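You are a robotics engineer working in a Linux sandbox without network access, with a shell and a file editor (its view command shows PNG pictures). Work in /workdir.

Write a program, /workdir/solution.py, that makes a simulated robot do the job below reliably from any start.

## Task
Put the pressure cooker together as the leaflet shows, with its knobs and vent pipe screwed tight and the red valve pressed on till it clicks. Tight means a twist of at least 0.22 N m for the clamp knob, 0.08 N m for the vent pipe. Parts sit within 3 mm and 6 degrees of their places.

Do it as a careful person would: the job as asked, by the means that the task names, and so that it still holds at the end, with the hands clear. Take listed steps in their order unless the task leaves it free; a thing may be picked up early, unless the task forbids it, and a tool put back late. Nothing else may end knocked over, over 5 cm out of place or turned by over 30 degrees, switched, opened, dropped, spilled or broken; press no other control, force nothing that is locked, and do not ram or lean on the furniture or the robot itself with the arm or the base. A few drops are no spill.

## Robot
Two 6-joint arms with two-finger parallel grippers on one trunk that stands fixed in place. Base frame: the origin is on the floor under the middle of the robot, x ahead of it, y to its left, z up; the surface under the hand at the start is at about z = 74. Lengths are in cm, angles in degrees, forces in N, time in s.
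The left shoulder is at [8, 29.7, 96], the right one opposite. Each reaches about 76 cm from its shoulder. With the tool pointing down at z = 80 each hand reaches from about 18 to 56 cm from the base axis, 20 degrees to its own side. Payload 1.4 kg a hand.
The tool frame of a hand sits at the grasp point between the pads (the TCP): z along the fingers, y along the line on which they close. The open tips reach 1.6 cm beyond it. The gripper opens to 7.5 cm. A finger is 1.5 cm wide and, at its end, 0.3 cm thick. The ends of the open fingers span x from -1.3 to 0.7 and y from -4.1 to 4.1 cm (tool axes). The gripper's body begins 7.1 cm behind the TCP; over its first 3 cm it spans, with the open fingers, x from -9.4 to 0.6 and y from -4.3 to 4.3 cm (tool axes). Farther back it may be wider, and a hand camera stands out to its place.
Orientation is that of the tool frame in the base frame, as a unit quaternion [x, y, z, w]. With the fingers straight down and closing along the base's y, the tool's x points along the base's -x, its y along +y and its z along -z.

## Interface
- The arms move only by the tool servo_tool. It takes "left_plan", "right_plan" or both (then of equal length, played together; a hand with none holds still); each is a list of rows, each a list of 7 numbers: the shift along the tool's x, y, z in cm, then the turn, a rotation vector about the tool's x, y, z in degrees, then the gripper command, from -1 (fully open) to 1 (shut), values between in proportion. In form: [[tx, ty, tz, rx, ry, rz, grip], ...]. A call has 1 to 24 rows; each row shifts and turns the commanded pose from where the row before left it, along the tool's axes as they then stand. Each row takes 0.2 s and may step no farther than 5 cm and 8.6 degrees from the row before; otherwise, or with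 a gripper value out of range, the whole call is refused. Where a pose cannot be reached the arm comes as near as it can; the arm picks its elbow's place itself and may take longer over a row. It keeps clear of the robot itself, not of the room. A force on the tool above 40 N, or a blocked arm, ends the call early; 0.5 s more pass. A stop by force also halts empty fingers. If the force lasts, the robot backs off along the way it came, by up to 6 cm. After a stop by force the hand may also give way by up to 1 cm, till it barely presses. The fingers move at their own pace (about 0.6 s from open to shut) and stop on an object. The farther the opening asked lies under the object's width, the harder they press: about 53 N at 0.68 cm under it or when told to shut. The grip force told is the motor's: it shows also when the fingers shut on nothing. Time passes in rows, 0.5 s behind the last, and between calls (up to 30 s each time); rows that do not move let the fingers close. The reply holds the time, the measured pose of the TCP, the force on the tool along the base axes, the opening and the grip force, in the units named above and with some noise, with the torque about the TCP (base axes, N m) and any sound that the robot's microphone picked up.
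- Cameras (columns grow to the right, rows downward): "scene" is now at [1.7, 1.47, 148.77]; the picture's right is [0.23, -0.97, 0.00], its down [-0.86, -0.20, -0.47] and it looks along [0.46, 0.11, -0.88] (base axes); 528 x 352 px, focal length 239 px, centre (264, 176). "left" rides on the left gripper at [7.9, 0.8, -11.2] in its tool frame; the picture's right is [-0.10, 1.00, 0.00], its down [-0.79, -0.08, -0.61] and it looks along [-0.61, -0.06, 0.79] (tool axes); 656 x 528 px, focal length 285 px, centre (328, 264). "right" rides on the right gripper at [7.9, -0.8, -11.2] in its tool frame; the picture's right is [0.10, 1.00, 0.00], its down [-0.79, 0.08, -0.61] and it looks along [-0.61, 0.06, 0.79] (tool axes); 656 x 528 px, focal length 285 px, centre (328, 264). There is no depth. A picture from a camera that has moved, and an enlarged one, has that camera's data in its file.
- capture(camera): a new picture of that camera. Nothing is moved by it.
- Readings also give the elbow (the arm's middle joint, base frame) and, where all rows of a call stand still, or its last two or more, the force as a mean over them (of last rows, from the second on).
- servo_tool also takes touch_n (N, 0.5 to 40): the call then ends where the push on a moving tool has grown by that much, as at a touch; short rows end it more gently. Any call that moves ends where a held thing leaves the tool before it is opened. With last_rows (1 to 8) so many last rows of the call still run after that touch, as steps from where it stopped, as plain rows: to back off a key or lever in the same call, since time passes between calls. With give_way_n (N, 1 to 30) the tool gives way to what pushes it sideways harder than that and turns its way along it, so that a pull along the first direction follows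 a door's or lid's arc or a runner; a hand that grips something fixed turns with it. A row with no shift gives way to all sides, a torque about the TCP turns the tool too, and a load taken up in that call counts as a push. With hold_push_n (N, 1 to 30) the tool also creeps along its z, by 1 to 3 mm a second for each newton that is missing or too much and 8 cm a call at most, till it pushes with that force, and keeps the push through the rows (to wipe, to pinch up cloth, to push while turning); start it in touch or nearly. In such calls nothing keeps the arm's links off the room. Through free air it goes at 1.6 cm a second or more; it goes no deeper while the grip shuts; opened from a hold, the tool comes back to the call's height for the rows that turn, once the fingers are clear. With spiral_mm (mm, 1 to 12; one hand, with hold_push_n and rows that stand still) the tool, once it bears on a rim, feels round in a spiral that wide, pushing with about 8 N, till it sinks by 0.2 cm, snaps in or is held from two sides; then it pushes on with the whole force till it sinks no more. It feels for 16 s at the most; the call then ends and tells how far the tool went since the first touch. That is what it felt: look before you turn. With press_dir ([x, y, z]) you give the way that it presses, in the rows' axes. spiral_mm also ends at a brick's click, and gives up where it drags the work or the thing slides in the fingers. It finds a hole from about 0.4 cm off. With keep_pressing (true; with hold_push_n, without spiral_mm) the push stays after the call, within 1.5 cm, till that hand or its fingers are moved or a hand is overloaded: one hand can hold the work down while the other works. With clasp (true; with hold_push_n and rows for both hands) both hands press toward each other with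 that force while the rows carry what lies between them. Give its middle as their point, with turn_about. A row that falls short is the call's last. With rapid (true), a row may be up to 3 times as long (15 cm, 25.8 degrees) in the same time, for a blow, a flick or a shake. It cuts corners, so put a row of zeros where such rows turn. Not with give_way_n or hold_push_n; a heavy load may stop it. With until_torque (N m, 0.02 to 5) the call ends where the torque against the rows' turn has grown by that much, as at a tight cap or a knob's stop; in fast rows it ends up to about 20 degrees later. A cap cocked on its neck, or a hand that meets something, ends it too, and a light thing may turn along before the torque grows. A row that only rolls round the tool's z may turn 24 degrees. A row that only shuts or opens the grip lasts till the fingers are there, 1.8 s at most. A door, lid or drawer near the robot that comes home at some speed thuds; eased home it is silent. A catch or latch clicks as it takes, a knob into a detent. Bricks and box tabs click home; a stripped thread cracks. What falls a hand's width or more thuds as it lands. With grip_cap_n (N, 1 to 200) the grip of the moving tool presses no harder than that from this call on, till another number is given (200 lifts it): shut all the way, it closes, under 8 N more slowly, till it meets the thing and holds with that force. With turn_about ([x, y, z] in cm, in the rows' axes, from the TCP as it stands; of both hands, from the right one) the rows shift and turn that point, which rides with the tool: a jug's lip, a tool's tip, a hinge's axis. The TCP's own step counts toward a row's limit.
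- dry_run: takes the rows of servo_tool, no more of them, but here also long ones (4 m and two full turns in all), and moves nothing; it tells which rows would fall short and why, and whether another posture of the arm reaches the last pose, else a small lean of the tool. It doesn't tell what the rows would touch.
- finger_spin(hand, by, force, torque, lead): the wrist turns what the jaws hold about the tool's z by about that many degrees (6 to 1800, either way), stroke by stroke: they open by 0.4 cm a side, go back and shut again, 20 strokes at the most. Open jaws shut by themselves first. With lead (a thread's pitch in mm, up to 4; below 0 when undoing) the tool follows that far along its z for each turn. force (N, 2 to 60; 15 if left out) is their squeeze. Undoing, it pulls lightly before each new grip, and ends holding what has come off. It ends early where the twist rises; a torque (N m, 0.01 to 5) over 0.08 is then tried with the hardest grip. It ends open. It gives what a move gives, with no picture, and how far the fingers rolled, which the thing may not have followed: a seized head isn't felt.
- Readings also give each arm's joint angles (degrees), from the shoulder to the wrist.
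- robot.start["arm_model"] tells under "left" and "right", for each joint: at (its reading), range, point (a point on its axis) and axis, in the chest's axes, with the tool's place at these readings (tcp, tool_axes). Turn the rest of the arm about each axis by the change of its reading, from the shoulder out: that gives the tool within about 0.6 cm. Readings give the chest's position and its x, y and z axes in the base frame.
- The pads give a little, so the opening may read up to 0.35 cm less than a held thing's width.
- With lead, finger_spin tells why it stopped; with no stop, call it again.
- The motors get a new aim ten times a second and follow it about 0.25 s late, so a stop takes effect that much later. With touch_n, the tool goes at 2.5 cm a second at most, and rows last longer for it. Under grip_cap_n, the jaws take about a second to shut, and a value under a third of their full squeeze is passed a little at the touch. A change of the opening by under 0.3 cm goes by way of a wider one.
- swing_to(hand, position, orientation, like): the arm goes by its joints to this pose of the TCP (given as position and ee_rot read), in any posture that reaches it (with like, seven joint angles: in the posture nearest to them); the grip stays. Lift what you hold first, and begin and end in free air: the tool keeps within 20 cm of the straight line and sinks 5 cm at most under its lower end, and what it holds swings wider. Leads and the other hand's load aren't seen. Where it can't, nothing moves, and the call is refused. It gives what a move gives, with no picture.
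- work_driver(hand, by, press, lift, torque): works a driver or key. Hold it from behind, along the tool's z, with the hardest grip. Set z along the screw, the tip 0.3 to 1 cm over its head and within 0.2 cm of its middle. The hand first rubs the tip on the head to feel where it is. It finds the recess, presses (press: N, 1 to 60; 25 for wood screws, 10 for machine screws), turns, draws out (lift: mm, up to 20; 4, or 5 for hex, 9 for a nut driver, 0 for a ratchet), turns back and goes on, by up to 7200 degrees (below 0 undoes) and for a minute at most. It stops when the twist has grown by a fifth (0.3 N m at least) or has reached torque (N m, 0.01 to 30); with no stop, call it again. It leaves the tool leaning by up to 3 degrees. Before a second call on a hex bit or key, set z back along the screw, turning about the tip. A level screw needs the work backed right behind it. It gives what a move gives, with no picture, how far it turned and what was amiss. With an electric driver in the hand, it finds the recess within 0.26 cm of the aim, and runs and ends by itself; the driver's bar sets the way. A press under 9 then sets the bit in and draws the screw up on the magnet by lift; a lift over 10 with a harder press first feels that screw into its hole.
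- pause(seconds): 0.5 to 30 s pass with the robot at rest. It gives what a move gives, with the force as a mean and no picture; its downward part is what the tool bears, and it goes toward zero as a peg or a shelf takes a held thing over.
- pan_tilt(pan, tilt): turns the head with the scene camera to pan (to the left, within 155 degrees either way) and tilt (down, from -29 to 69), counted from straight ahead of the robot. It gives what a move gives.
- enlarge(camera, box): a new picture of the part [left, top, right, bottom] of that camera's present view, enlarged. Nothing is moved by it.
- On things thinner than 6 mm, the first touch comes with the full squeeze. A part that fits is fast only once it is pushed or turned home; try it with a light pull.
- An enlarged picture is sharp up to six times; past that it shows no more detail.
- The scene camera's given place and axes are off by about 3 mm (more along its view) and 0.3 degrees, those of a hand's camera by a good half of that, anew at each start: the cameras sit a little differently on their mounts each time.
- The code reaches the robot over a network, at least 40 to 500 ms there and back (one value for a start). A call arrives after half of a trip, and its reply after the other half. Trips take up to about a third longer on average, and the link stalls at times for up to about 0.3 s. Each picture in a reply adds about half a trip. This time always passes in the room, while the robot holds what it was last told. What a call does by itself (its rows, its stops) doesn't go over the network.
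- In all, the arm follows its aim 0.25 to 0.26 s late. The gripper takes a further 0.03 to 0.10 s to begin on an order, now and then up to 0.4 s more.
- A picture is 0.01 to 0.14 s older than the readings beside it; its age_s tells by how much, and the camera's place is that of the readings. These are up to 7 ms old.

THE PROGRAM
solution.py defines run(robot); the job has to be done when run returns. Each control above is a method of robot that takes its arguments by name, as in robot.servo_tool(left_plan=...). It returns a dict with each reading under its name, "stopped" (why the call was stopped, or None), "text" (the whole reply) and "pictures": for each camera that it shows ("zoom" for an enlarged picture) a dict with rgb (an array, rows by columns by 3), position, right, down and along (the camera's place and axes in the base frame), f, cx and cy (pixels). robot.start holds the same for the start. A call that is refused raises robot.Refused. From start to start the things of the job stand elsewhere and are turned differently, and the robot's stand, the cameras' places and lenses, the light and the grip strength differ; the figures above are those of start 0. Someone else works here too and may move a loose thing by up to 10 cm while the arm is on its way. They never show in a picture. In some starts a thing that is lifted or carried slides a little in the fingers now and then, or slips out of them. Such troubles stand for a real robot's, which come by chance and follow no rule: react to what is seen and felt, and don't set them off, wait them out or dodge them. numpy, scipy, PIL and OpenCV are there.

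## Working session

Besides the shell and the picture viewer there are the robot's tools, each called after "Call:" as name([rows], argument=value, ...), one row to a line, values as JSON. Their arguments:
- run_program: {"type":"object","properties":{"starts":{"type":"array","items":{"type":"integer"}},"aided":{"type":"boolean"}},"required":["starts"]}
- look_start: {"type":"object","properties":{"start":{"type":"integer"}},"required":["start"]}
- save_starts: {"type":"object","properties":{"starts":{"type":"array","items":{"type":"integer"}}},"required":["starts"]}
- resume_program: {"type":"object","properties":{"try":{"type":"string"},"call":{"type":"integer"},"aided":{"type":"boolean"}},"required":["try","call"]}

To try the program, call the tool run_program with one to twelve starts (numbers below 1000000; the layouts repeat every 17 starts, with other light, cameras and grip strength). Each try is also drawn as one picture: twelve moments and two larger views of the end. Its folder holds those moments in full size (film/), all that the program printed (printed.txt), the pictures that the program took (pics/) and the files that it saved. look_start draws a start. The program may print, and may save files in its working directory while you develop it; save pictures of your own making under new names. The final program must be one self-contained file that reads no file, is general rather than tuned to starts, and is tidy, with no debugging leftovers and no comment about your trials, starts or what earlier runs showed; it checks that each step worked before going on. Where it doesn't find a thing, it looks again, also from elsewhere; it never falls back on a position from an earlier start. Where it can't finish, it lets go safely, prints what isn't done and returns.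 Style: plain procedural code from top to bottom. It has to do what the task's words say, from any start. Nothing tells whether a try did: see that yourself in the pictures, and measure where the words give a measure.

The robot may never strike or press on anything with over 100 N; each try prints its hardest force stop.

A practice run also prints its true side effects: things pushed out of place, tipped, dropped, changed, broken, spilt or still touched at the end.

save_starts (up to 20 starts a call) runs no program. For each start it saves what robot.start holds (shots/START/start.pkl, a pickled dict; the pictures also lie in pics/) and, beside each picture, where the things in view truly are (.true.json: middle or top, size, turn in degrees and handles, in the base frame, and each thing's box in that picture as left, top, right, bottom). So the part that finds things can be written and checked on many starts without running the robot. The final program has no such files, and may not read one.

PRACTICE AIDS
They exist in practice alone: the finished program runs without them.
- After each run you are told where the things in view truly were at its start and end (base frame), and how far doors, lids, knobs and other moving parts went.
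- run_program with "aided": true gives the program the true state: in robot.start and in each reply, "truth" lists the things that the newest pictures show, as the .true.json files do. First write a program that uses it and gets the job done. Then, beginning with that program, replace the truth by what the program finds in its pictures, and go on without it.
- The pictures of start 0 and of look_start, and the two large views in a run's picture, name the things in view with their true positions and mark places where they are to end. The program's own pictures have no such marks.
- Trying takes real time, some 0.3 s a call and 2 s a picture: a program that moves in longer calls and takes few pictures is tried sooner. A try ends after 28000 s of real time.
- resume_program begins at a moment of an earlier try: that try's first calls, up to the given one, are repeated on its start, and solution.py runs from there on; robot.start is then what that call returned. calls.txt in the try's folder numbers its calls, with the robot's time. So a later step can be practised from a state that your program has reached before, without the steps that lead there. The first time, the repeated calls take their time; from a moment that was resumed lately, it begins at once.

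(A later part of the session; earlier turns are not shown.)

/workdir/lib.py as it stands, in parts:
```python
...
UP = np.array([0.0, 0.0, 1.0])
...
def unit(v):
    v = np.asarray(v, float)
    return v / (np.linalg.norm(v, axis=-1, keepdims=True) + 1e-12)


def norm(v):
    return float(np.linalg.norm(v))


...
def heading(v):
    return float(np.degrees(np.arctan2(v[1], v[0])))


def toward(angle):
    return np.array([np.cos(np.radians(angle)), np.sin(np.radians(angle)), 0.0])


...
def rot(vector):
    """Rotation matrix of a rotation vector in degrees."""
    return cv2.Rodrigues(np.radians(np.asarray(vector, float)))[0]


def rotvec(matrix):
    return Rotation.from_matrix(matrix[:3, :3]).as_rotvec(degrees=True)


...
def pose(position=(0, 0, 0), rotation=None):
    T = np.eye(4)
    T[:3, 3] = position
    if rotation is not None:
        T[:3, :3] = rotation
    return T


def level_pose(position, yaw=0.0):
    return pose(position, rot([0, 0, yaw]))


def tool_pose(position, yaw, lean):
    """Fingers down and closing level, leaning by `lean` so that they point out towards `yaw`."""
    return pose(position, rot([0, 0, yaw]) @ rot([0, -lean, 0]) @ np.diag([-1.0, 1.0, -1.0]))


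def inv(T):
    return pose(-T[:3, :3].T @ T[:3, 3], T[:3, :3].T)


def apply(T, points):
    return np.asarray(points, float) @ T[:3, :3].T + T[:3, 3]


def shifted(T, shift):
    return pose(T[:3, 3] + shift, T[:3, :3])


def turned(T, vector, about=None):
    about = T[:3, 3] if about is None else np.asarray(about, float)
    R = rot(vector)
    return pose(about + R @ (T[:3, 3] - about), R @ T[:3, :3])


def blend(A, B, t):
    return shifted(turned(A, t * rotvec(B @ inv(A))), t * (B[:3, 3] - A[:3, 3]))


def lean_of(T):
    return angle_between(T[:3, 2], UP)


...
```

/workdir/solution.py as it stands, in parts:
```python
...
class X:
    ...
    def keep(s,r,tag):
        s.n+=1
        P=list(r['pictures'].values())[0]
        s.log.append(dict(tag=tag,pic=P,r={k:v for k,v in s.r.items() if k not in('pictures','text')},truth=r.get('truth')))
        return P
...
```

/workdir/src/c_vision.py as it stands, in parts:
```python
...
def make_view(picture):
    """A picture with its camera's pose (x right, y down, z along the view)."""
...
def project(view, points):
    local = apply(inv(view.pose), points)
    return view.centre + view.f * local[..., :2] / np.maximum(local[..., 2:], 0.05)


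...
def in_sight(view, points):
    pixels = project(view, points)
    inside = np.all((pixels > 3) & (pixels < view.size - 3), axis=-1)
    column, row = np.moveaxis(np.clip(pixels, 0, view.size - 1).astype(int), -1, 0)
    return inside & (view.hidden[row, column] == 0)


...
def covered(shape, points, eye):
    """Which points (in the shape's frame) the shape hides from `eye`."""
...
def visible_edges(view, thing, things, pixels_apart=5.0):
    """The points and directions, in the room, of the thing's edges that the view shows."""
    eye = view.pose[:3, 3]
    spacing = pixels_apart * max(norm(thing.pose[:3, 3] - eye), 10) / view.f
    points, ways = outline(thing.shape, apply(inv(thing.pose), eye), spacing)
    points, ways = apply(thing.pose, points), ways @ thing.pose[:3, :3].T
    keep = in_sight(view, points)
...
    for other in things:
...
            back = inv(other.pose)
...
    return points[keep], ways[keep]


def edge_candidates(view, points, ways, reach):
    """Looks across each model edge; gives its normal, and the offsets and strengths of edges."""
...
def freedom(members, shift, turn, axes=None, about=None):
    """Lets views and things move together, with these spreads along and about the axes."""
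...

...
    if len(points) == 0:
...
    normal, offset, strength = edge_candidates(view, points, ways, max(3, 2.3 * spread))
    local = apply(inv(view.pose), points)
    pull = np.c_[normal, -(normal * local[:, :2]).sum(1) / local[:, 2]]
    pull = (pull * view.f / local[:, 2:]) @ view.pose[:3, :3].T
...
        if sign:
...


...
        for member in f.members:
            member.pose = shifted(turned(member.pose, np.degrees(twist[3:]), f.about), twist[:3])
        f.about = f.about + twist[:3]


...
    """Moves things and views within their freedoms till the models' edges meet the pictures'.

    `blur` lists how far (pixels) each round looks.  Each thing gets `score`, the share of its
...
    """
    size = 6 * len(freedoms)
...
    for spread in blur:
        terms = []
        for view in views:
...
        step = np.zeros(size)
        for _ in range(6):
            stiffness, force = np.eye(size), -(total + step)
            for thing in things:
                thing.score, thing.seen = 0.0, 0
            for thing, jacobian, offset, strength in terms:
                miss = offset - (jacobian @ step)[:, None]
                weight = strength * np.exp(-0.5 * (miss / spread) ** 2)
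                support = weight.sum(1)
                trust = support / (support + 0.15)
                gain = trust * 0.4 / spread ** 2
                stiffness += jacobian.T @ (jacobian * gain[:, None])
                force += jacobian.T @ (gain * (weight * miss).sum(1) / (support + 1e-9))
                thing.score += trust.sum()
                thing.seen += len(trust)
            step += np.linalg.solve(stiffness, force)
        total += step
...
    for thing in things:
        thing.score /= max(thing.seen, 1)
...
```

View /tmp/m.png

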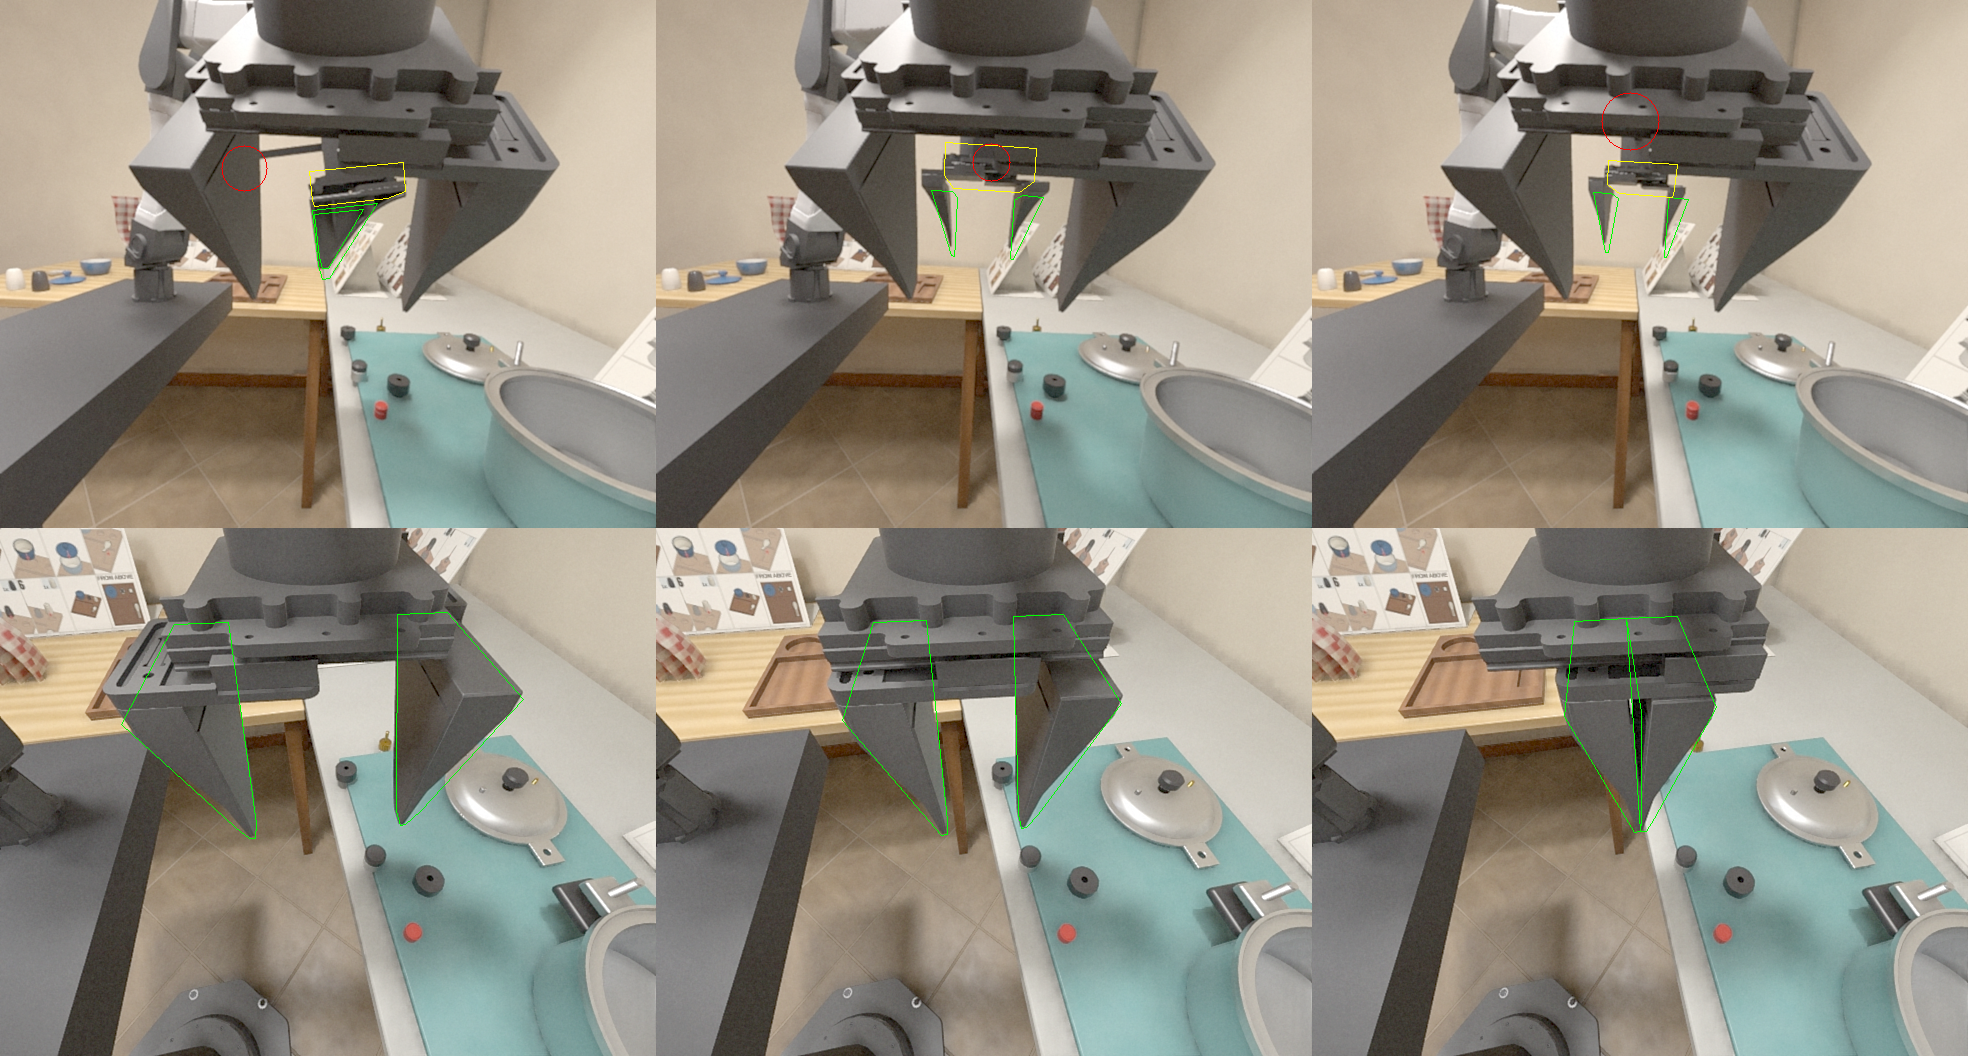

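```bash
cd /workdir
mv src/b_models_dev.py src/models_dev.py; sed -i "s/b_models_dev/models_dev/" geo.py
cat > src/b_models.py <<'E'


# ---------------------------------------------------------------- models of the things

TABLE_Z, BOARD_Z, SLAT_Z = 74.0, 75.2, 76.0
BOARD_HALF = np.array([17.0, 44.0])
TABLE_MARGIN = 4.0                      # the table's front edge lies this far before the board's
STUD_Y, STUD_TOP = 10.4, 12.6           # in the pot's frame: origin under its middle, studs on y
BASKET_SEAT, RING_SEAT, LID_SEAT = 0.3, 9.5, 9.7
PIN_X, PIN_TOP, DOME_Z, LUG_TOP = 4.5, 3.4, 2.35, 1.1    # in the lid's frame: brass stud on +x
SIDES = (-1, 1)


def make_shape(profiles=(), circles=(), walls=(), lines=(), blocks=(), plates=()):
    """A solid of turned profiles (x, y, [(r, z)...]) and boxes (middle, half size, rounding).

    Circles (x, y, r, z), the contours of walls (x, y, r, low, high) and of blocks, and lines are
    the edges looked for in pictures.  Plates only hide and stand in the way.
    """
    cones = [(x, y, r0, z0, r1, z1 + 0.004 * (z1 == z0)) for x, y, profile in profiles
             for (r0, z0), (r1, z1) in zip(profile, profile[1:])]
    blocks, plates = ([(np.array(m, float), np.array(h, float), r) for m, h, r in boxes]
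                      for boxes in (blocks, plates))
    skin = [middle + half * np.array(corner) - half
            for middle, half, _ in blocks + plates for corner in np.ndindex(3, 3, 3)]
    skin += [(x + r * np.cos(a), y + r * np.sin(a), z) for x, y, profile in profiles
             for r, z in profile for a in np.linspace(0, 2 * np.pi, 7 + int(3 * r))[1:]]
    return SimpleNamespace(cones=np.array(cones, float).reshape(-1, 6), circles=list(circles),
                           walls=list(walls), lines=list(lines), blocks=blocks, plates=plates,
                           skin=np.array(skin), size=np.linalg.norm(skin, axis=1).max())


def round_shape(profile, circles, walls=()):
    return make_shape([(0, 0, profile)], [(0, 0, *c) for c in circles], [(0, 0, *w) for w in walls])


SHAPES = {
    "board": make_shape(
        lines=[((16.9, -43.9, 0), (16.9, 43.9, 0))]
        + [((-16.9, 43.9 * s, 0), (16.9, 43.9 * s, 0)) for s in SIDES]
        + [((-17, 0, -1.2), (-17, 43.5 * s, -1.2)) for s in SIDES],
        plates=[((0, 0, -0.6), (17, 44, 0.6), 0)]),
    "pot": make_shape(
        profiles=[(0, 0, [(0, 0), (8, 0), (8, 9), (9.1, 9), (9.1, 9.9), (8.9, 9.9), (8.7, 9.5),
                          (7.7, 9.5), (7.7, 0.3), (0, 0.3)])]
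        + [(0, s * STUD_Y, [(0.38, 9.5), (0.38, 12.5), (0.29, 12.6), (0, 12.6)]) for s in SIDES],
        circles=[(0, 0, 9.1, 9.9), (0, 0, 7.7, 9.51), (0, 0, 9.1, 9)]
        + [(0, s * STUD_Y, 0.29, 12.6) for s in SIDES],
        walls=[(0, 0, 9.1, 9, 9.9), (0, 0, 8, 1, 9)]
        + [(0, s * STUD_Y, 0.38, 9.5, 12.45) for s in SIDES],
        blocks=[((0, s * 10.4, 8.92), (1.6, 1.6, 0.57), 0.25) for s in SIDES]
        + [((0, s * 10.35, 6.22), (2.33, 2.43, 0.6), 0.45) for s in SIDES]),
    "lid": make_shape(
        profiles=[(0, 0, [(0, 0), (7.4, 0), (7.4, 0.62), (8.9, 0.62), (8.9, 1.1), (7.9, 1.1),
                          (6.8, 1.9), (5, 2.32), (0.84, 2.4), (0.84, 3.5), (1.54, 3.96),
                          (1.54, 5.2), (1.3, 5.5), (0, 5.5)])]
        + [(s * PIN_X, 0, [(0.3, 2.3), (0.3, 3.3), (0.2, 3.4), (0, 3.4)]) for s in SIDES],
        circles=[(0, 0, 8.88, 1.11), (0, 0, 8.9, 0.64), (0, 0, 7.9, 1.12), (0, 0, 1.54, 3.96),
                 (0, 0, 1.3, 5.5), (0, 0, 0.84, 2.42)]
        + [(s * PIN_X, 0, 0.22, PIN_TOP) for s in SIDES]
        + [(0, s * STUD_Y, 0.52, LUG_TOP) for s in SIDES],
        walls=[(0, 0, 1.54, 3.96, 5.2), (0, 0, 0.84, 2.4, 3.5),
               (PIN_X, 0, 0.29, 2.4, 3.3), (-PIN_X, 0, 0.35, 2.4, 3.2)],
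        lines=[((-1.6, 12 * s, LUG_TOP), (1.6, 12 * s, LUG_TOP)) for s in SIDES]
        + [((1.6 * t, 9 * s, LUG_TOP), (1.6 * t, 12 * s, LUG_TOP)) for s in SIDES for t in SIDES],
        plates=[((0, s * 10.3, 0.85), (1.6, 1.7, 0.25), 0) for s in SIDES]),
    "basket": round_shape(
        [(0, 0), (7.2, 0), (7.2, 4.8), (7, 4.8), (7, 0.3), (0.35, 0.3), (0.35, 6), (1.1, 6),
         (1.1, 7.6), (0.9, 7.8), (0, 7.8)],
        [(7.2, 4.8), (7, 4.8), (1.1, 6), (0.9, 7.8)], [(1.1, 6, 7.6)]),
    "ring": round_shape(
        [(8.6, 0), (8.6, 0.8), (7.78, 0.8), (7.78, 0), (8.6, 0)],
        [(8.6, 0.8), (7.78, 0.8), (8.6, 0), (7.78, 0)]),
    "knob": round_shape(
        [(0, 0), (1, 0), (1, 0.8), (1.76, 0.8), (1.76, 2.6), (0, 2.6)],
        [(0.5, 0), (1, 0), (1.76, 0.8), (1.76, 2.6), (0.42, 2.6)], [(1, 0, 0.8), (1.76, 0.8, 2.6)]),
    "vent": round_shape(
        [(0, 0), (1.14, 0), (1.14, 1.6), (0.35, 1.6), (0.35, 3.9), (0.25, 4), (0, 4)],
        [(0.4, 0), (1.14, 0), (1.14, 1.6), (0.35, 1.61), (0.25, 4)],
        [(1.14, 0, 1.6), (0.35, 1.6, 3.9)]),
    "valve": round_shape(
        [(0, 0), (0.9, 0), (0.9, 1.7), (0.7, 1.9), (0, 1.9)],
        [(0.45, 0), (0.9, 0), (0.9, 1), (0.9, 1.7), (0.7, 1.9)], [(0.9, 0, 1.7)]),
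    "weight": round_shape(
        [(0, 0), (1.4, 0), (1.4, 2.65), (1.15, 2.9), (0, 2.9)],
        [(0.45, 0), (1.4, 0), (1.4, 1.7), (1.4, 2.65), (1.15, 2.9)], [(1.4, 0, 2.65)]),
}

# Where a thing is gripped: the width between the fingers and the height above its foot.
GRIP_WIDTH = dict(pot=1.4, basket=2.2, ring=0.8, lid=3.1, knob=3.5, vent=2.25, valve=1.8, weight=2.75)
GRIP_HEIGHT = dict(pot=9.5, basket=7.0, ring=1.3, lid=4.9, knob=2.0, vent=1.45, valve=1.4, weight=1.9)

# The hand, in the tool frame: the middle of the pads, and the corners of a shut finger.
PAD = np.array([-0.15, 0.0, 0.7])
FINGER = np.array([(0.4, 0, 1.6), (-0.4, 0, 1.6), (0.4, 0.3, 1.6), (-0.4, 0.3, 1.6),
                   (0.65, 0, 0), (-1.2, 0, 0), (0.65, 0.6, 0), (-1.2, 0.6, 0),
                   (0.7, 0, -5.7), (-5.5, 0, -5.7), (0.7, 2.3, -5.7), (-5.5, 2.3, -5.7)])
FULL_GAP = 7.5


def make_thing(kind, where, doubt=0.2):
    """`doubt` is how far it may be from `where`; `on` is the thing that carries it along."""
    return SimpleNamespace(kind=kind, shape=SHAPES[kind], pose=where, doubt=doubt, on=None,
                           score=0.0, seen=0)


def finger_corners(gap, side):
    return (FINGER + [0, gap / 2, 0]) * [1, side, 1]


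def hand_balls(gap):
    """The hand with its camera as rows of (x, y, z, radius) in the tool frame."""
    balls = [(8.6, 0, -12.2, 3.2), (4, 0, -12.5, 1.2), (-4.4, 0, -12, 4), (-4.4, 0, -17, 4)]
    balls += [(x, y, -8, 1.8) for x in (-1, -4.4, -7.8) for y in np.linspace(-1, 1, 4) * (gap / 2 + 1)]
    for side in SIDES:
        corners = finger_corners(gap, side)
        for first, steps in ((0, 3), (4, 6)):
            for t in np.arange(steps + 1) / steps:
                balls += [(*p, 0) for p in (1 - t) * corners[first:first + 4]
                          + t * corners[first + 4:first + 8]]
    return np.array(balls, float)


def distance_to(thing, points):
    """Distances from points in the room to a thing's surface."""
    local = apply(inv(thing.pose), points)
    nearest = np.full(len(local), 99.0)
    if len(thing.shape.cones):
        x, y, r0, z0, r1, z1 = thing.shape.cones.T
        r, z = np.hypot(local[:, :1] - x, local[:, 1:2] - y) - r0, local[:, 2:] - z0
        t = np.clip((r * (r1 - r0) + z * (z1 - z0)) / ((r1 - r0) ** 2 + (z1 - z0) ** 2), 0, 1)
        nearest = np.hypot(r - t * (r1 - r0), z - t * (z1 - z0)).min(1)
    for middle, half, _ in thing.shape.blocks + thing.shape.plates:
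        beyond = np.abs(local - middle) - half
        nearest = np.minimum(nearest, np.linalg.norm(np.maximum(beyond, 0), axis=1)
                             + np.minimum(beyond.max(1), 0))
    return nearest
E
cat > src/d_arm.py <<'E'


# ---------------------------------------------------------------- the arms

UPPER_ARM, FOREARM, FOREARM_BEND, WRIST_LINK = 26.4, 25.23, 13.75, 7.38
WRIST_TO_TCP = np.array([4.38, 0.0, 16.65])
# Spread of the unknown differences between where a hand is read and where it is: joint offsets,
# sag, tilt and shift of the arm's foot, shift of the tool, and a part that each move renews.
ERROR_SPREAD = np.array([1, 1.5, 2, 1.5, 1.5, 3.5] + [0.8] * 3 + [0.5] * 2 + [0.4] * 3
                        + [0.15] * 3 + [0.1] * 3 + [0.35] * 3)


class Unfinished(Exception):
    """The job cannot go on."""


def make_arm(start, side):
    model = start["arm_model"][side]
    chest = np.array(start["chest position"])
    foot = chest + [*model["point"][0][:2], model["point"][1][2]]
    tool = pose(chest + model["tcp"], Rotation.from_matrix(np.array(model["tool_axes"]).T).as_matrix())
    return SimpleNamespace(side=side, sign=1 if side == "left" else -1, foot=foot,
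                           camera=inv(tool) @ make_view(start["pictures"][side]).pose,
                           error=np.zeros(len(ERROR_SPREAD)), spread=np.diag(ERROR_SPREAD ** 2),
                           grip=-1.0, held=None, hold=None)


def joints_for(arm, T):
    """Joint angles for a tool pose, and the slack (about cm) to the nearest limit of reach."""
    wrist = T[:3, 3] - T[:3, :3] @ WRIST_TO_TCP - arm.foot
    swing = heading(wrist)
    M = rot([0, 0, -swing]) @ T[:3, :3]
    pitch = np.arctan2(M[0, 2], M[2, 2]) % (2 * np.pi)
    out = np.hypot(wrist[0], wrist[1]) - 2 - WRIST_LINK * np.sin(pitch)
    up = wrist[2] - WRIST_LINK * np.cos(pitch)
    span = np.hypot(out, up)
    bend = np.arccos(np.clip((span ** 2 - UPPER_ARM ** 2 - FOREARM ** 2)
                             / (2 * UPPER_ARM * FOREARM), -1, 1))
    shoulder = np.arctan2(out, up) - np.arctan2(FOREARM * np.sin(bend),
                                                UPPER_ARM + FOREARM * np.cos(bend))
    shoulder, elbow = np.degrees(shoulder), np.degrees(bend) + FOREARM_BEND
    q = np.array([swing, shoulder, elbow, np.degrees(pitch) - shoulder - elbow,
                  -np.degrees(np.arcsin(np.clip(M[1, 2], -1, 1))),
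                  np.degrees(np.arctan2(M[1, 0], M[1, 1]))])
    free = min(110 - abs(q[0]), 88 + q[1], 170 - q[2], 88 - abs(q[3]), 88 - abs(q[4]), 118 - abs(q[5]))
    return q, min(UPPER_ARM + FOREARM - span, free / 4)


def chain(arm, q):
    """The tool pose at these joint angles, with a point and the axis of each joint."""
    base = rot([0, 0, q[0]])
    points = [arm.foot, arm.foot + 2 * base[:, 0]]
    for length, angle in ((UPPER_ARM, q[1]), (FOREARM, q[1] + q[2] - FOREARM_BEND),
                          (WRIST_LINK, sum(q[1:4]))):
        points.append(points[-1] + length * (base @ rot([0, angle, 0]))[:, 2])
    wrist = base @ rot([0, sum(q[1:4]), 0]) @ rot([q[4], 0, 0])
    R = wrist @ rot([0, 0, q[5]])
    axes = np.array([UP, base[:, 1], base[:, 1], base[:, 1], wrist[:, 0], R[:, 2]])
    return pose(points[-1] + R @ WRIST_TO_TCP, R), np.array(points + points[-1:]), axes


def error_terms(arm, T):
    """How each unknown of the arm's error shifts (cm) and turns (radians) the tool at T."""
    _, points, axes = chain(arm, joints_for(arm, T)[0])
    points, axes = np.vstack([points, arm.foot, arm.foot]), np.vstack([axes, np.eye(3)[:2]])
    turns = np.radians(np.c_[np.cross(axes, T[:3, 3] - points), axes].T)
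    levers = (np.cross(T[:3, 3] - 12 * T[:3, 2] - points, -UP) * axes).sum(1) / 40
    shifts = np.eye(6)[:, :3]
    return np.hstack([turns[:, :6], (turns * levers)[:, 1:4], turns[:, 6:], shifts,
                      shifts @ T[:3, :3], shifts, np.radians(np.eye(6)[:, 3:])])


def corrected(arm, T, sign=1):
    """The true pose for a read one; with sign -1, the reading for a true pose."""
    twist = sign * error_terms(arm, T) @ arm.error
    return shifted(turned(T, np.degrees(twist[3:])), twist[:3])


def reading(job, arm, name):
    return np.array(job.now[f"{arm.side}_{name}"], float)


def read_pose(job, arm):
    return pose(reading(job, arm, "position"), Rotation.from_quat(reading(job, arm, "ee_rot")).as_matrix())


def hand_pose(job, arm):
    return corrected(arm, read_pose(job, arm))


def gap_of(job, arm):
    return float(reading(job, arm, "finger_gap"))


def rows_through(poses, grip, step):
    """Rows that lead through the poses in steps of at most `step` cm and 8.2 degrees."""
    rows = []
    for A, B in zip(poses, poses[1:]):
        count = max(1, int(np.ceil(max(norm(B[:3, 3] - A[:3, 3]) / step,
                                       norm(rotvec(B @ inv(A))) / min(8.2, 4 * step)))))
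        for k in range(count):
            change = inv(blend(A, B, k / count)) @ blend(A, B, (k + 1) / count)
            rows.append([*map(float, change[:3, 3]), *map(float, rotvec(change)), float(grip)])
    return rows


def play(job, arm, rows, **options):
    """Runs rows; gives the reason of an early stop, or None."""
    before = read_pose(job, arm)
    for first in range(0, len(rows), 24):
        job.now = job.robot.servo_tool(**{f"{arm.side}_plan": rows[first:first + 24]}, **options)
        dev_call(job, arm, rows[first:first + 24])  # DEV
        if job.now["stopped"]:
            break
    after = read_pose(job, arm)
    kept = np.exp(-norm(after[:3, 3] - before[:3, 3]) / 15 - norm(rotvec(after @ inv(before))) / 40 - 0.1)
    fade = np.r_[np.ones(len(ERROR_SPREAD) - 6), np.full(6, kept)]
    arm.error = arm.error * fade
    arm.spread = arm.spread * np.outer(fade, fade) + np.diag((1 - fade ** 2) * ERROR_SPREAD ** 2)
    if arm.held:
        arm.held.pose = hand_pose(job, arm) @ arm.hold
    return job.now["stopped"]


def move(job, arm, targets, step=3.0, **options):
    """Moves the hand through true poses, in straight lines."""
    poses = [read_pose(job, arm)] + [corrected(arm, T, -1) for T in targets]
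    return play(job, arm, rows_through(poses, arm.grip, step), **options)


def settle(job, arm, target, within=0.07, tries=3):
    """Moves to a true pose and works off what the joints' friction leaves."""
    for _ in range(tries):
        stop = move(job, arm, [target], 1.5)
        if stop or norm(hand_pose(job, arm)[:3, 3] - target[:3, 3]) < within:
            return stop
    return None


def set_gap(job, arm, gap, **options):
    arm.grip = float(np.clip(1 - 2 * gap / FULL_GAP, -1, 1))
    play(job, arm, [[0, 0, 0, 0, 0, 0, arm.grip]], **options)


def room_for(job, balls, ignore=()):
    """The least distance from balls (x, y, z, radius) to the things, the table and the robot."""
    points, radii = balls[:, :3], balls[:, 3]
    beam = np.maximum(points[:, 0] - 15, points[:, 2] - 87)
    feet = np.hypot(points[:, 0] - 6, np.abs(points[:, 1]) - 30) - 6
    least = (np.minimum(np.minimum(beam, feet), points[:, 2] - TABLE_Z) - radii).min()
    for thing in job.things.values():
        near = np.linalg.norm(points - thing.pose[:3, 3], axis=1) - radii < thing.shape.size + 4
        if near.any() and not any(thing is other for other in ignore):
            least = min(least, (distance_to(thing, points[near]) - radii[near]).min())
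    return float(least)


def hand_room(job, T, gap, ignore=()):
    balls = hand_balls(gap)
    return room_for(job, np.c_[apply(T, balls[:, :3]), balls[:, 3]], ignore)


def thing_room(job, thing, T, ignore=()):
    skin = apply(T, thing.shape.skin)
    return room_for(job, np.c_[skin, np.zeros(len(skin))], [thing, *ignore])


def by_joints(arm, A, B):
    """Poses after A up to B along which the joints turn evenly, each one row apart or less."""
    qa, qb = joints_for(arm, A)[0], joints_for(arm, B)[0]
    coarse = [chain(arm, qa + t * (qb - qa))[0] for t in np.linspace(0, 1, 9)]
    rows = max(max(norm(Q[:3, 3] - P[:3, 3]) / 3.9, norm(rotvec(Q @ inv(P))) / 8)
               for P, Q in zip(coarse, coarse[1:]))
    count = int(8 * rows) + 1
    return [chain(arm, qa + (k + 1) / count * (qb - qa))[0] for k in range(count)]


def raised(arm, T, z):
    """A pose at height z or more over T, drawn in and leaning as far as the reach asks."""
    T = shifted(T, max(0, z - T[2, 3]) * UP)
    outward = toward(heading(T[:3, 3] - arm.foot))
    for _ in range(12):
        if joints_for(arm, T)[1] > 0.5:
            break
        T = shifted(turned(T, 2 * np.cross(outward, UP)), -0.4 * outward)
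    return T


def travel(job, arm, target):
    """Takes the hand through free air to a true pose, no higher than the things in the way ask."""
    start, gap = hand_pose(job, arm), gap_of(job, arm)
    load = [arm.held] if arm.held else []

    def room(T):
        return min([hand_room(job, T, gap, load)] + [thing_room(job, t, T @ arm.hold) for t in load])

    at_start, at_end = room(start), room(target)
    best = None
    for z in (0, 82, 85, 88, 91, 94, 97, 100, 104):
        stations = [start] + [raised(arm, T, z) for T in (start, target) if T[2, 3] < z] + [target]
        path = [T for A, B in zip(stations, stations[1:]) for T in by_joints(arm, A, B)]
        lack = 0.0
        for A, B in zip([start] + path, path):
            for T in (blend(A, B, 0.5), B):
                wanted = min(1.8, at_start + 0.25 * norm(T[:3, 3] - start[:3, 3]) - 0.2,
                             at_end + 0.25 * norm(T[:3, 3] - target[:3, 3]) - 0.2)
                lack = max(lack, wanted - room(T))
        if best is None or lack < best[0]:
            best = (lack, path)
        if lack <= 0:
            break
    dev_note(job, "travel", target[:3, 3], "via", z, "lack", round(best[0], 2))  # DEV
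    return move(job, arm, best[1], 4.2)


def park(job, arm):
    """Takes an empty hand to its own side, out of the scene camera's way."""
    travel(job, arm, tool_pose(arm.foot + [6, 25 * arm.sign, 5], 76 * arm.sign, 0))
E
cat > src/e_look.py <<'E'


# ---------------------------------------------------------------- looking from a hand

def enlarged(job, camera, view, points, margin=1.25):
    """An enlarged picture of the camera's present view that holds the points."""
    pixels = project(view, points)
    middle = (pixels.min(0) + pixels.max(0)) / 2
    half = view.size * np.clip(margin * (np.ptp(pixels, axis=0) / view.size).max(), 1 / 6, 1) / 2
    middle = np.clip(middle, half, view.size - half)
    box = [int(round(v)) for v in (*(middle - half), *(middle + half))]
    zoom = make_view(job.robot.enlarge(camera=camera, box=box)["pictures"]["zoom"])
    dev_count(job)  # DEV
    zoom.pose = view.pose.copy()
    return zoom


def hide(view, points, grow=0.0):
    hull = cv2.convexHull(np.clip(project(view, points), -1e4, 1e4).astype(np.int32))
    cv2.fillConvexPoly(view.hidden, hull, 1)
    cv2.polylines(view.hidden, [hull], True, 1, max(1, int(2 * grow)))


def hand_views(job, arm, close_up=None):
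    """The hand camera's picture, and an enlarged one of some points, with the hand masked."""
    job.now = {**job.now, **job.robot.capture(camera=arm.side)}
    dev_count(job)  # DEV
    views = [make_view(job.now["pictures"][arm.side])]
    tool = corrected(arm, views[0].pose @ inv(arm.camera))
    views[0].pose = tool @ arm.camera
    if close_up is not None:
        views.append(enlarged(job, arm.side, views[0], close_up))
    body = [(x, y, z) for x in (-9.4, 0.7) for y in (-6.5, 6.5) for z in (-5.7, -11)]
    for view in views:
        for corners in [body] + [finger_corners(gap_of(job, arm), side) for side in SIDES]:
            hide(view, apply(tool, corners), 0.006 * view.f)
    return views


def riders(job, thing):
    """A thing and all that is mounted on it."""
    return [thing] + [t for other in job.things.values() if other.on is thing for t in riders(job, other)]


def own_freedom(job, arm, thing):
    """The ways in which a thing may lie otherwise than it is thought to."""
    if thing is arm.held:
        tool = thing.pose @ inv(arm.hold)
        return freedom([thing], np.array([1, 0.3, 1]) * thing.doubt + 0.03,
                       np.array([3, 15, 3]) * thing.doubt + 0.3, tool, apply(tool, PAD))
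    tipping = 10 * (thing.kind in SMALL_KINDS and thing.on is None) + 1.0 * (thing.on is not None)
    return freedom(riders(job, thing), np.array([1, 1, 0.1 + 0.04 * tipping]) * thing.doubt,
                   np.array([tipping, tipping, 5]) * thing.doubt)


def look(job, arm, wanted, close_up=None):
    """Looks from the hand and refines the arm's error and the poses of the things in view.

    Nothing is changed unless the pictures bear out all the wanted things; tells whether they do.
    """
    views = hand_views(job, arm, close_up)
    tool = views[0].pose @ inv(arm.camera)
    if arm.held:
        arm.held.pose = tool @ arm.hold
    everything = list(job.things.values())
    things = [t for t in everything if t.kind == "board" or any(t is w for w in wanted)
              or (t.doubt < 0.6 and in_sight(views[0], apply(t.pose, t.shape.skin)).mean() > 0.3)]
    others = [t for t in everything if not any(t is shown for shown in things)]
    terms = error_terms(arm, tool)
    prior = terms @ arm.spread @ terms.T
    basis = np.linalg.cholesky(prior + np.diag([1e-4] * 3 + [1e-7] * 3))
    carried = views + [t for t in things if t is arm.held]
    before = [m.pose for m in views + everything]
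    random = np.random.RandomState(0)
    tries = []
    while len(tries) < 8:
        for member, was in zip(views + everything, before):
            member.pose = was
        freedoms = [SimpleNamespace(members=carried, basis=basis, about=tool[:3, 3])]
        freedoms += [own_freedom(job, arm, t) for t in things if t.kind != "board"]
        start = random.randn(6 * len(freedoms)) * (len(tries) > 1) * 0.8
        blur = (5, 3.5, 2.5, 1.8, 1.3) if len(tries) == 1 else (10, 7, 5, 3.5, 2.5, 1.8, 1.3)
        merit, posterior = fit_edges(views, things, freedoms, blur, others, start)
        tries.append((merit, posterior[:6, :6], [m.pose for m in views + everything],
                      [(t.score, t.seen) for t in things]))
        tries.sort(key=lambda item: -item[0])
        agreed = len(tries) > 1 and tries[1][0] > 0.98 * tries[0][0]
        found = all(score > LEAST_SCORE and seen > 15 for t, (score, seen) in zip(things, tries[0][3])
                    if any(t is w for w in wanted))
        if agreed and found:
            break
    _, posterior, poses, scores = tries[0]
    for thing, (score, seen) in zip(things, scores):
        thing.score, thing.seen = score, seen
    for member, where in zip(views + everything, poses):
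        member.pose = where
    dev_look(job, arm, views, things, before, everything, found, len(tries))  # DEV
    true_tool = views[0].pose @ inv(arm.camera)
    for thing, was in zip(everything, before[len(views):]):
        root = thing.on or thing
        if not found or not (thing.on or (root.score > LEAST_SCORE and root.seen > 15)):
            thing.pose = was
    if not found:
        return False
    gain = arm.spread @ terms.T @ np.linalg.inv(basis @ basis.T)
    arm.error = arm.error + gain @ np.r_[true_tool[:3, 3] - tool[:3, 3],
                                         np.radians(rotvec(true_tool @ inv(tool)))]
    arm.spread = arm.spread - gain @ basis @ (np.eye(6) - posterior) @ basis.T @ gain.T
    for thing in wanted:
        thing.doubt = min(thing.doubt, 0.12)
    if arm.held:
        arm.hold = inv(true_tool) @ arm.held.pose
    return True


SMALL_KINDS = ("knob", "vent", "valve", "weight")
LEAST_SCORE = 0.42
E
python3 - <<'E'
import re
s=open('/workdir/src/c_vision.py').read()
s=s.replace('''def fit_edges(views, things, freedoms, blur, others=()):''','''def displace(freedoms, amounts):
    for f, amount in zip(freedoms, amounts.reshape(-1, 6)):
        twist = f.basis @ amount
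        for member in f.members:
            member.pose = shifted(turned(member.pose, np.degrees(twist[3:]), f.about), twist[:3])
        f.about = f.about + twist[:3]


def fit_edges(views, things, freedoms, blur, others=(), start=None):''')
s=s.replace('''    visible edges that the pictures bear out, and `seen`, their number.
''','''    visible edges that the pictures bear out, and `seen`, their number.  Gives the fit's merit
    and the covariance left in the freedoms.
''')
s=s.replace('''    total = np.zeros(size)
''','''    total = np.zeros(size) if start is None else start.copy()
    displace(freedoms, total)
''')
s=s.replace('''        for f, part in zip(freedoms, step.reshape(-1, 6)):
            twist = f.basis @ part
            for member in f.members:
                member.pose = shifted(turned(member.pose, np.degrees(twist[3:]), f.about), twist[:3])
            f.about = f.about + twist[:3]
''','''        displace(freedoms, step)
''')
s=s.replace("return sum(t.score * t.seen for t in things) - 0.5 * total @ total","return sum(t.score * t.seen for t in things) - 0.5 * total @ total, np.linalg.inv(stiffness)")
s=s.replace('''        for view in views:
            for thing in things:
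                points, ways = visible''','''        for view in views:
            if spread < 4 or view is views[0]:
                terms += [edge_term(view, thing, [*things, *others], freedoms, spread) for thing in things]
@@                points, ways = visible''')
a=s.index('@@');b=s.index('        step = np.zeros(size)')
s=s[:a]+s[b:]
s=s.replace('''def displace(''','''def edge_term(view, thing, things, freedoms, spread):
    """The edge candidates of a thing in a view, and how the freedoms move its edges there."""
    points, ways = visible_edges(view, thing, things, max(5.0, spread))
    if len(points) == 0:
        return thing, np.zeros((0, 6 * len(freedoms))), np.zeros((0, 1)), np.zeros((0, 1))
    normal, offset, strength = edge_candidates(view, points, ways, max(3, 2.3 * spread))
    local = apply(inv(view.pose), points)
    pull = np.c_[normal, -(normal * local[:, :2]).sum(1) / local[:, 2]]
    pull = (pull * view.f / local[:, 2:]) @ view.pose[:3, :3].T
    jacobian = np.zeros((len(points), 6 * len(freedoms)))
    for k, f in enumerate(freedoms):
        sign = any(m is thing for m in f.members) - any(m is view for m in f.members)
        if sign:
            jacobian[:, 6 * k:6 * k + 6] = sign * np.c_[pull, np.cross(points - f.about, pull)] @ f.basis
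    return thing, jacobian, offset, strength


def displace(''')
s=s.replace('''    for other in things:
        if keep.any():
            back = inv(other.pose)
            keep[keep] = ~covered(other.shape, apply(back, points[keep]), apply(back, eye))
''','''    sight = unit(points - eye)
    for other in things:
        offset = other.pose[:3, 3] - eye
        near = keep & (offset @ offset - (sight @ offset) ** 2 < other.shape.size ** 2)
        if near.any() and other.kind != "board":
            back = inv(other.pose)
            keep[near] = ~covered(other.shape, apply(back, points[near]), apply(back, eye))
''')
open('/workdir/src/c_vision.py','w').write(s)
E
cat > src/y_dev.py <<'E'


# ---- development aids (not in the final program)
import os, pickle, time, copy
np.set_printoptions(precision=2, suppress=True, linewidth=170)
DEV = SimpleNamespace(calls=0, looks=0, t0=time.time(), verbose=False, keep=True)

def dev_count(job): DEV.calls += 1
def dev_note(job, *words): print(f"[{DEV.calls} {job.now['time_s']:.0f}s]", *words)
def dev_call(job, arm, rows):
    DEV.calls += 1
    extra = [l for l in job.now['text'].split('\n') if not l.startswith(('left_', 'right_', 'time_s', 'chest', 'head pan', 'left joints', 'right joints'))]
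    if job.now['stopped'] or extra or DEV.verbose:
        dev_note(job, 'call', len(rows), hand_pose(job, arm)[:3, 3], 'F', reading(job, arm, 'wrist_force'), 'T', reading(job, arm, 'wrist_torque'), 'gap', gap_of(job, arm), job.now['stopped'] or '', extra or '')
def dev_overlay(v, things, s=1):
    im = cv2.resize((255 * (v.rgb / 255.) ** .7).astype(np.uint8), None, fx=s, fy=s, interpolation=cv2.INTER_CUBIC)
    for t in things:
        for u in project(v, visible_edges(v, t, things)[0]) * s:
            cv2.circle(im, (int((u[0] - .5) * 16), int((u[1] - .5) * 16)), 12, (0, 255, 0) if t.score > LEAST_SCORE else (255, 0, 255), -1, cv2.LINE_AA, 4)
    return im
def dev_save(name, ims):
    os.makedirs('looks', exist_ok=True)
    cv2.imwrite(f'looks/{DEV.calls:04d}_{name}.jpg', np.hstack(ims)[..., ::-1], [cv2.IMWRITE_JPEG_QUALITY, 85])
def dev_truth(job):
    out = {}
    for o in job.now.get('truth') or []:
        out.setdefault({'pot': 'pot', 'basket': 'basket', 'ring': 'ring', 'lid': 'lid', 'weight': 'weight', 'knob': 'knob', 'pipe': 'vent', 'valve': 'valve', 'board': 'board'}.get(o['name'].split()[-1], 'x'), []).append(o)
    return out
def dev_look(job, arm, views, things, before, everything, found, tries):
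    moved = {id(t): t.pose[:3, 3] - b[:3, 3] for t, b in zip(everything, before[len(views):])}
    T = views[0].pose @ inv(arm.camera); B = before[0] @ inv(arm.camera)
    dev_note(job, 'look', 'OK' if found else 'FAIL', tries, 'hand', T[:3, 3] - B[:3, 3], rotvec(T @ inv(B)), ' '.join(f"{t.kind}:{t.score:.2f}/{t.seen}" + (f"({norm(moved[id(t)]):.2f})" if norm(moved[id(t)]) > .1 else '') for t in things if t.seen))
    dev_save(arm.side, [dev_overlay(v, things)[::-1, ::-1] for v in views])
def dev_report(job, kinds):
    tr = dev_truth(job)
    for t in job.things.values():
        if t.kind in kinds and t.kind in tr:
            c = apply(t.pose, [0, 0, t.shape.skin[:, 2].max() / 2]); o = min(tr[t.kind], key=lambda o: norm(c - o['centre']))
            dev_note(job, '  TRUTH', t.kind, o['centre'], 'yaw', o['yaw'], 'tilt', o['tilt'], '| mine', c, round(heading(t.pose[:3, 0]) - 90, 1), round(lean_of(t.pose), 1))
def dev_checkpoint(job, name):
    dev_note(job, '=== CHECKPOINT', name)
    state = {k: v for k, v in vars(job).items() if k not in ('robot', 'now')}
    pickle.dump((DEV.calls, state), open(f'cp_{name}.pkl', 'wb'))
def dev_resume(robot):
    if robot.start['time_s'] < 0.5: return None
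    DEV.calls, state = pickle.load(open(open('/workdir/resume.txt').read().strip(), 'rb'))
    job = SimpleNamespace(robot=robot, now=robot.start, **state)
    for t in job.things.values(): t.shape = SHAPES[t.kind]
    return job
def dev_things(job):
    things = {}
    for kind, L in dev_truth(job).items():
        for k, o in enumerate(L):
            if kind == 'x': continue
            z = BOARD_Z if kind == 'board' else o['foot_top_z'][0]
            things[kind + (str(k) if kind == 'knob' else '')] = make_thing(kind, level_pose([*o['centre'][:2], z], (o['yaw'] + 90) * (kind in ('pot', 'lid', 'board'))))
    if 'board' not in things: things['board'] = make_thing('board', shifted(things['pot'].pose, [-2, -2, 0]))
    return things
E
cat > build.py <<'E'
import glob,sys,re
final='--final' in sys.argv
main=[a for a in sys.argv[1:] if a.endswith('.py')]
files=sorted(glob.glob('/workdir/src/[a-x]_*.py'))+([] if final else ['/workdir/src/y_dev.py'])+(main or ['/workdir/src/z_main.py'])
s=''.join(open(f).read() for f in files)
if final: s=''.join(l for l in s.splitlines(True) if not l.rstrip().endswith('# DEV'))
compile(s,'solution.py','exec')
open('/workdir/solution.py' if '--lib' not in sys.argv else '/workdir/lib.py','w').write(s)
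print(len(s.splitlines()),'lines')
E
echo "" > src/z_main.py; python3 build.py --lib; cat > /tmp/t.py <<'E'
import sys;sys.path.insert(0,'/workdir')
from lib import *
D=pickle.load(open('/workdir/runs/005_start4/log.pkl','rb'))
arm=make_arm(D['start'],'left');print(arm.foot,arm.camera)
for e in D['log'][6:10]:
    r=e['r'];T=pose(r['left_position'],Rotation.from_quat(r['left_ee_rot']).as_matrix());q,s=joints_for(arm,T);print(q,s,r['left_joint angles'],np.abs(chain(arm,q)[0]-T).max())
v=make_view(D['start']['pictures']['scene'])
# replay looks
class R:
    def capture(s,camera): return dict(s.e['r'],pictures={camera:s.e['pic']})
rb=R();job=SimpleNamespace(robot=rb,now=D['start']);job.things=dev_things(job)
os.chdir('/tmp')
for e in D['log'][5:]:
    rb.e=e;t=time.time();DEV.calls+=1
    fade=np.r_[np.ones(len(ERROR_SPREAD)-6),np.full(6,.2)];arm.error*=fade;arm.spread=arm.spread*np.outer(fade,fade)+np.diag((1-fade**2)*ERROR_SPREAD**2)
    look(job,arm,[]);
print(time.time()-t,arm.error)
E
python3 /tmp/t.py
```

```text
834 lines
[ 6.   30.01 96.  ] [[ -0.1   -0.79  -0.61   7.91]
 [  1.    -0.08  -0.06   0.63]
 [  0.    -0.61   0.79 -11.27]
 [  0.     0.     0.     1.  ]]
[-34.46  20.39  80.68  64.56  -1.47  -4.83] 5.859415774127513 [34.4, 20.4, 0.0, 80.7, 64.5, 91.4, 4.8] 2.842170943040401e-14
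[-22.7    8.51 103.23  43.38  17.55  33.59] 11.155632524303947 [22.7, 8.5, 0.0, 103.2, 43.3, 72.5, -33.6] 1.4210854715202004e-14
[-44.05  22.73  88.5   45.65 -19.88 -39.35] 10.587650549232066 [44.0, 22.8, 0.0, 88.5, 45.6, 109.8, 39.3] 2.842170943040401e-14
[-49.94  33.33  71.87  66.24 -28.6  -73.09] 5.4393850471684395 [49.9, 33.3, 0.0, 71.9, 66.2, 118.6, 73.1] 1.4210854715202004e-14
[2 15s] look OK 8 hand [-0.33  0.37  0.18] [1.26 0.11 4.26] pot:0.84/144 basket:0.87/59(0.16) lid:0.76/164 weight:0.85/46(0.14) valve:0.86/40(0.20) board:0.88/114
[4 17s] look OK 2 hand [-0.02  0.13 -0.01] [-0.05  0.16  0.04] pot:0.84/258 basket:0.86/131 ring:0.85/54 lid:0.73/170 valve:0.85/38 board:0.87/133
[6 19s] look OK 2 hand [ 0.15  0.03 -0.02] [-0.24  0.08 -0.15] pot:0.84/277 basket:0.84/91(0.22) ring:0.85/103(0.12) valve:0.83/40 board:0.87/112
[8 21s] look OK 2 hand [ 0.01  0.04 -0.18] [ 0.02  0.03 -0.19] pot:0.84/302 basket:0.83/110 ring:0.87/151(0.14) lid:0.75/165 board:0.86/51
[10 23s] look OK 2 hand [-0.03 -0.   -0.09] [ 0.08 -0.17  0.11] pot:0.84/281 basket:0.81/74 ring:0.86/66 lid:0.80/142 weight:0.84/47 knob:0.85/17(0.13) knob:0.83/13 vent:0.86/21 board:0.87/88
[12 25s] look OK 2 hand [-0.01 -0.04 -0.06] [-0.32  0.12 -0.25] pot:0.84/340 basket:0.87/91 ring:0.84/101 board:0.86/38
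[14 26s] look OK 2 hand [-0.02  0.14 -0.08] [-0.1   0.17 -0.21] pot:0.84/295 basket:0.87/127(0.11) ring:0.86/102(0.16) lid:0.72/108 valve:0.84/33 board:0.86/104
[16 29s] look OK 2 hand [ 0.19 -0.15  0.01] [-0.43 -0.19 -0.02] pot:0.82/184(0.14) basket:0.86/82(0.16) ring:0.87/51(0.11) lid:0.74/107(0.19) weight:0.83/53(0.17) valve:0.84/35(0.16) board:0.85/64
[18 32s] look OK 2 hand [ 0.06 -0.09  0.06] [-0.22 -0.07 -0.08] pot:0.80/178(0.10) ring:0.87/48 lid:0.77/234 weight:0.85/31(0.20) knob:0.86/43 knob:0.85/45 vent:0.88/44 valve:0.85/30(0.14) board:0.87/123
[20 34s] look OK 2 hand [0.08 0.05 0.09] [ 0.09 -0.18  0.15] pot:0.81/154 lid:0.71/220 weight:0.82/53 knob:0.85/33 knob:0.85/40 vent:0.87/47 board:0.87/90
[22 36s] look OK 2 hand [ 0.04 -0.05 -0.  ] [-0.15 -0.04  0.05] pot:0.86/145 lid:0.74/231 knob:0.86/58 knob:0.83/26 board:0.87/46
[24 37s] look OK 2 hand [ 0.1   0.14 -0.03] [-0.15  0.24  0.2 ] pot:0.82/121 lid:0.77/327(0.11) board:0.87/56
[26 39s] look OK 2 hand [0.16 0.   0.  ] [-0.18 -0.02 -0.08] lid:0.72/302(0.11) knob:0.86/56(0.20) knob:0.87/60(0.21) board:0.86/62
[28 42s] look OK 2 hand [ 0.1  -0.09 -0.01] [-0.17  0.13  0.09] pot:0.77/77(0.12) basket:0.84/80 ring:0.89/3 lid:0.78/296 weight:0.81/33(0.17) vent:0.86/57(0.18) board:0.87/120
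[30 44s] look OK 2 hand [ 0.04 -0.03  0.03] [-0.17 -0.06  0.14] weight:0.83/71 knob:0.86/57(0.15) knob:0.86/62(0.17) vent:0.86/70(0.15) board:0.87/60
[32 46s] look OK 2 hand [-0.04 -0.04 -0.03] [-0.09 -0.   -0.09] basket:0.87/53(0.19) ring:0.83/29 weight:0.81/82(0.10) knob:0.85/48(0.14) vent:0.88/70 valve:0.84/39(0.10) board:0.87/84
[34 48s] look OK 2 hand [ 0.03  0.01 -0.  ] [0.01 0.08 0.08] weight:0.86/82 board:0.88/47
[36 52s] look OK 2 hand [ 0.01 -0.01 -0.02] [ 0.01 -0.13  0.06] pot:0.86/111 weight:0.80/78 vent:0.86/60 board:0.88/49
0.19151878356933594 [-0.1   0.06 -0.1   0.95  0.1  -4.46  0.28  0.78  0.43  0.14 -0.9   0.39  0.43 -0.09  0.1   0.08 -0.08  0.01 -0.01 -0.02  0.   -0.1   0.07]
```

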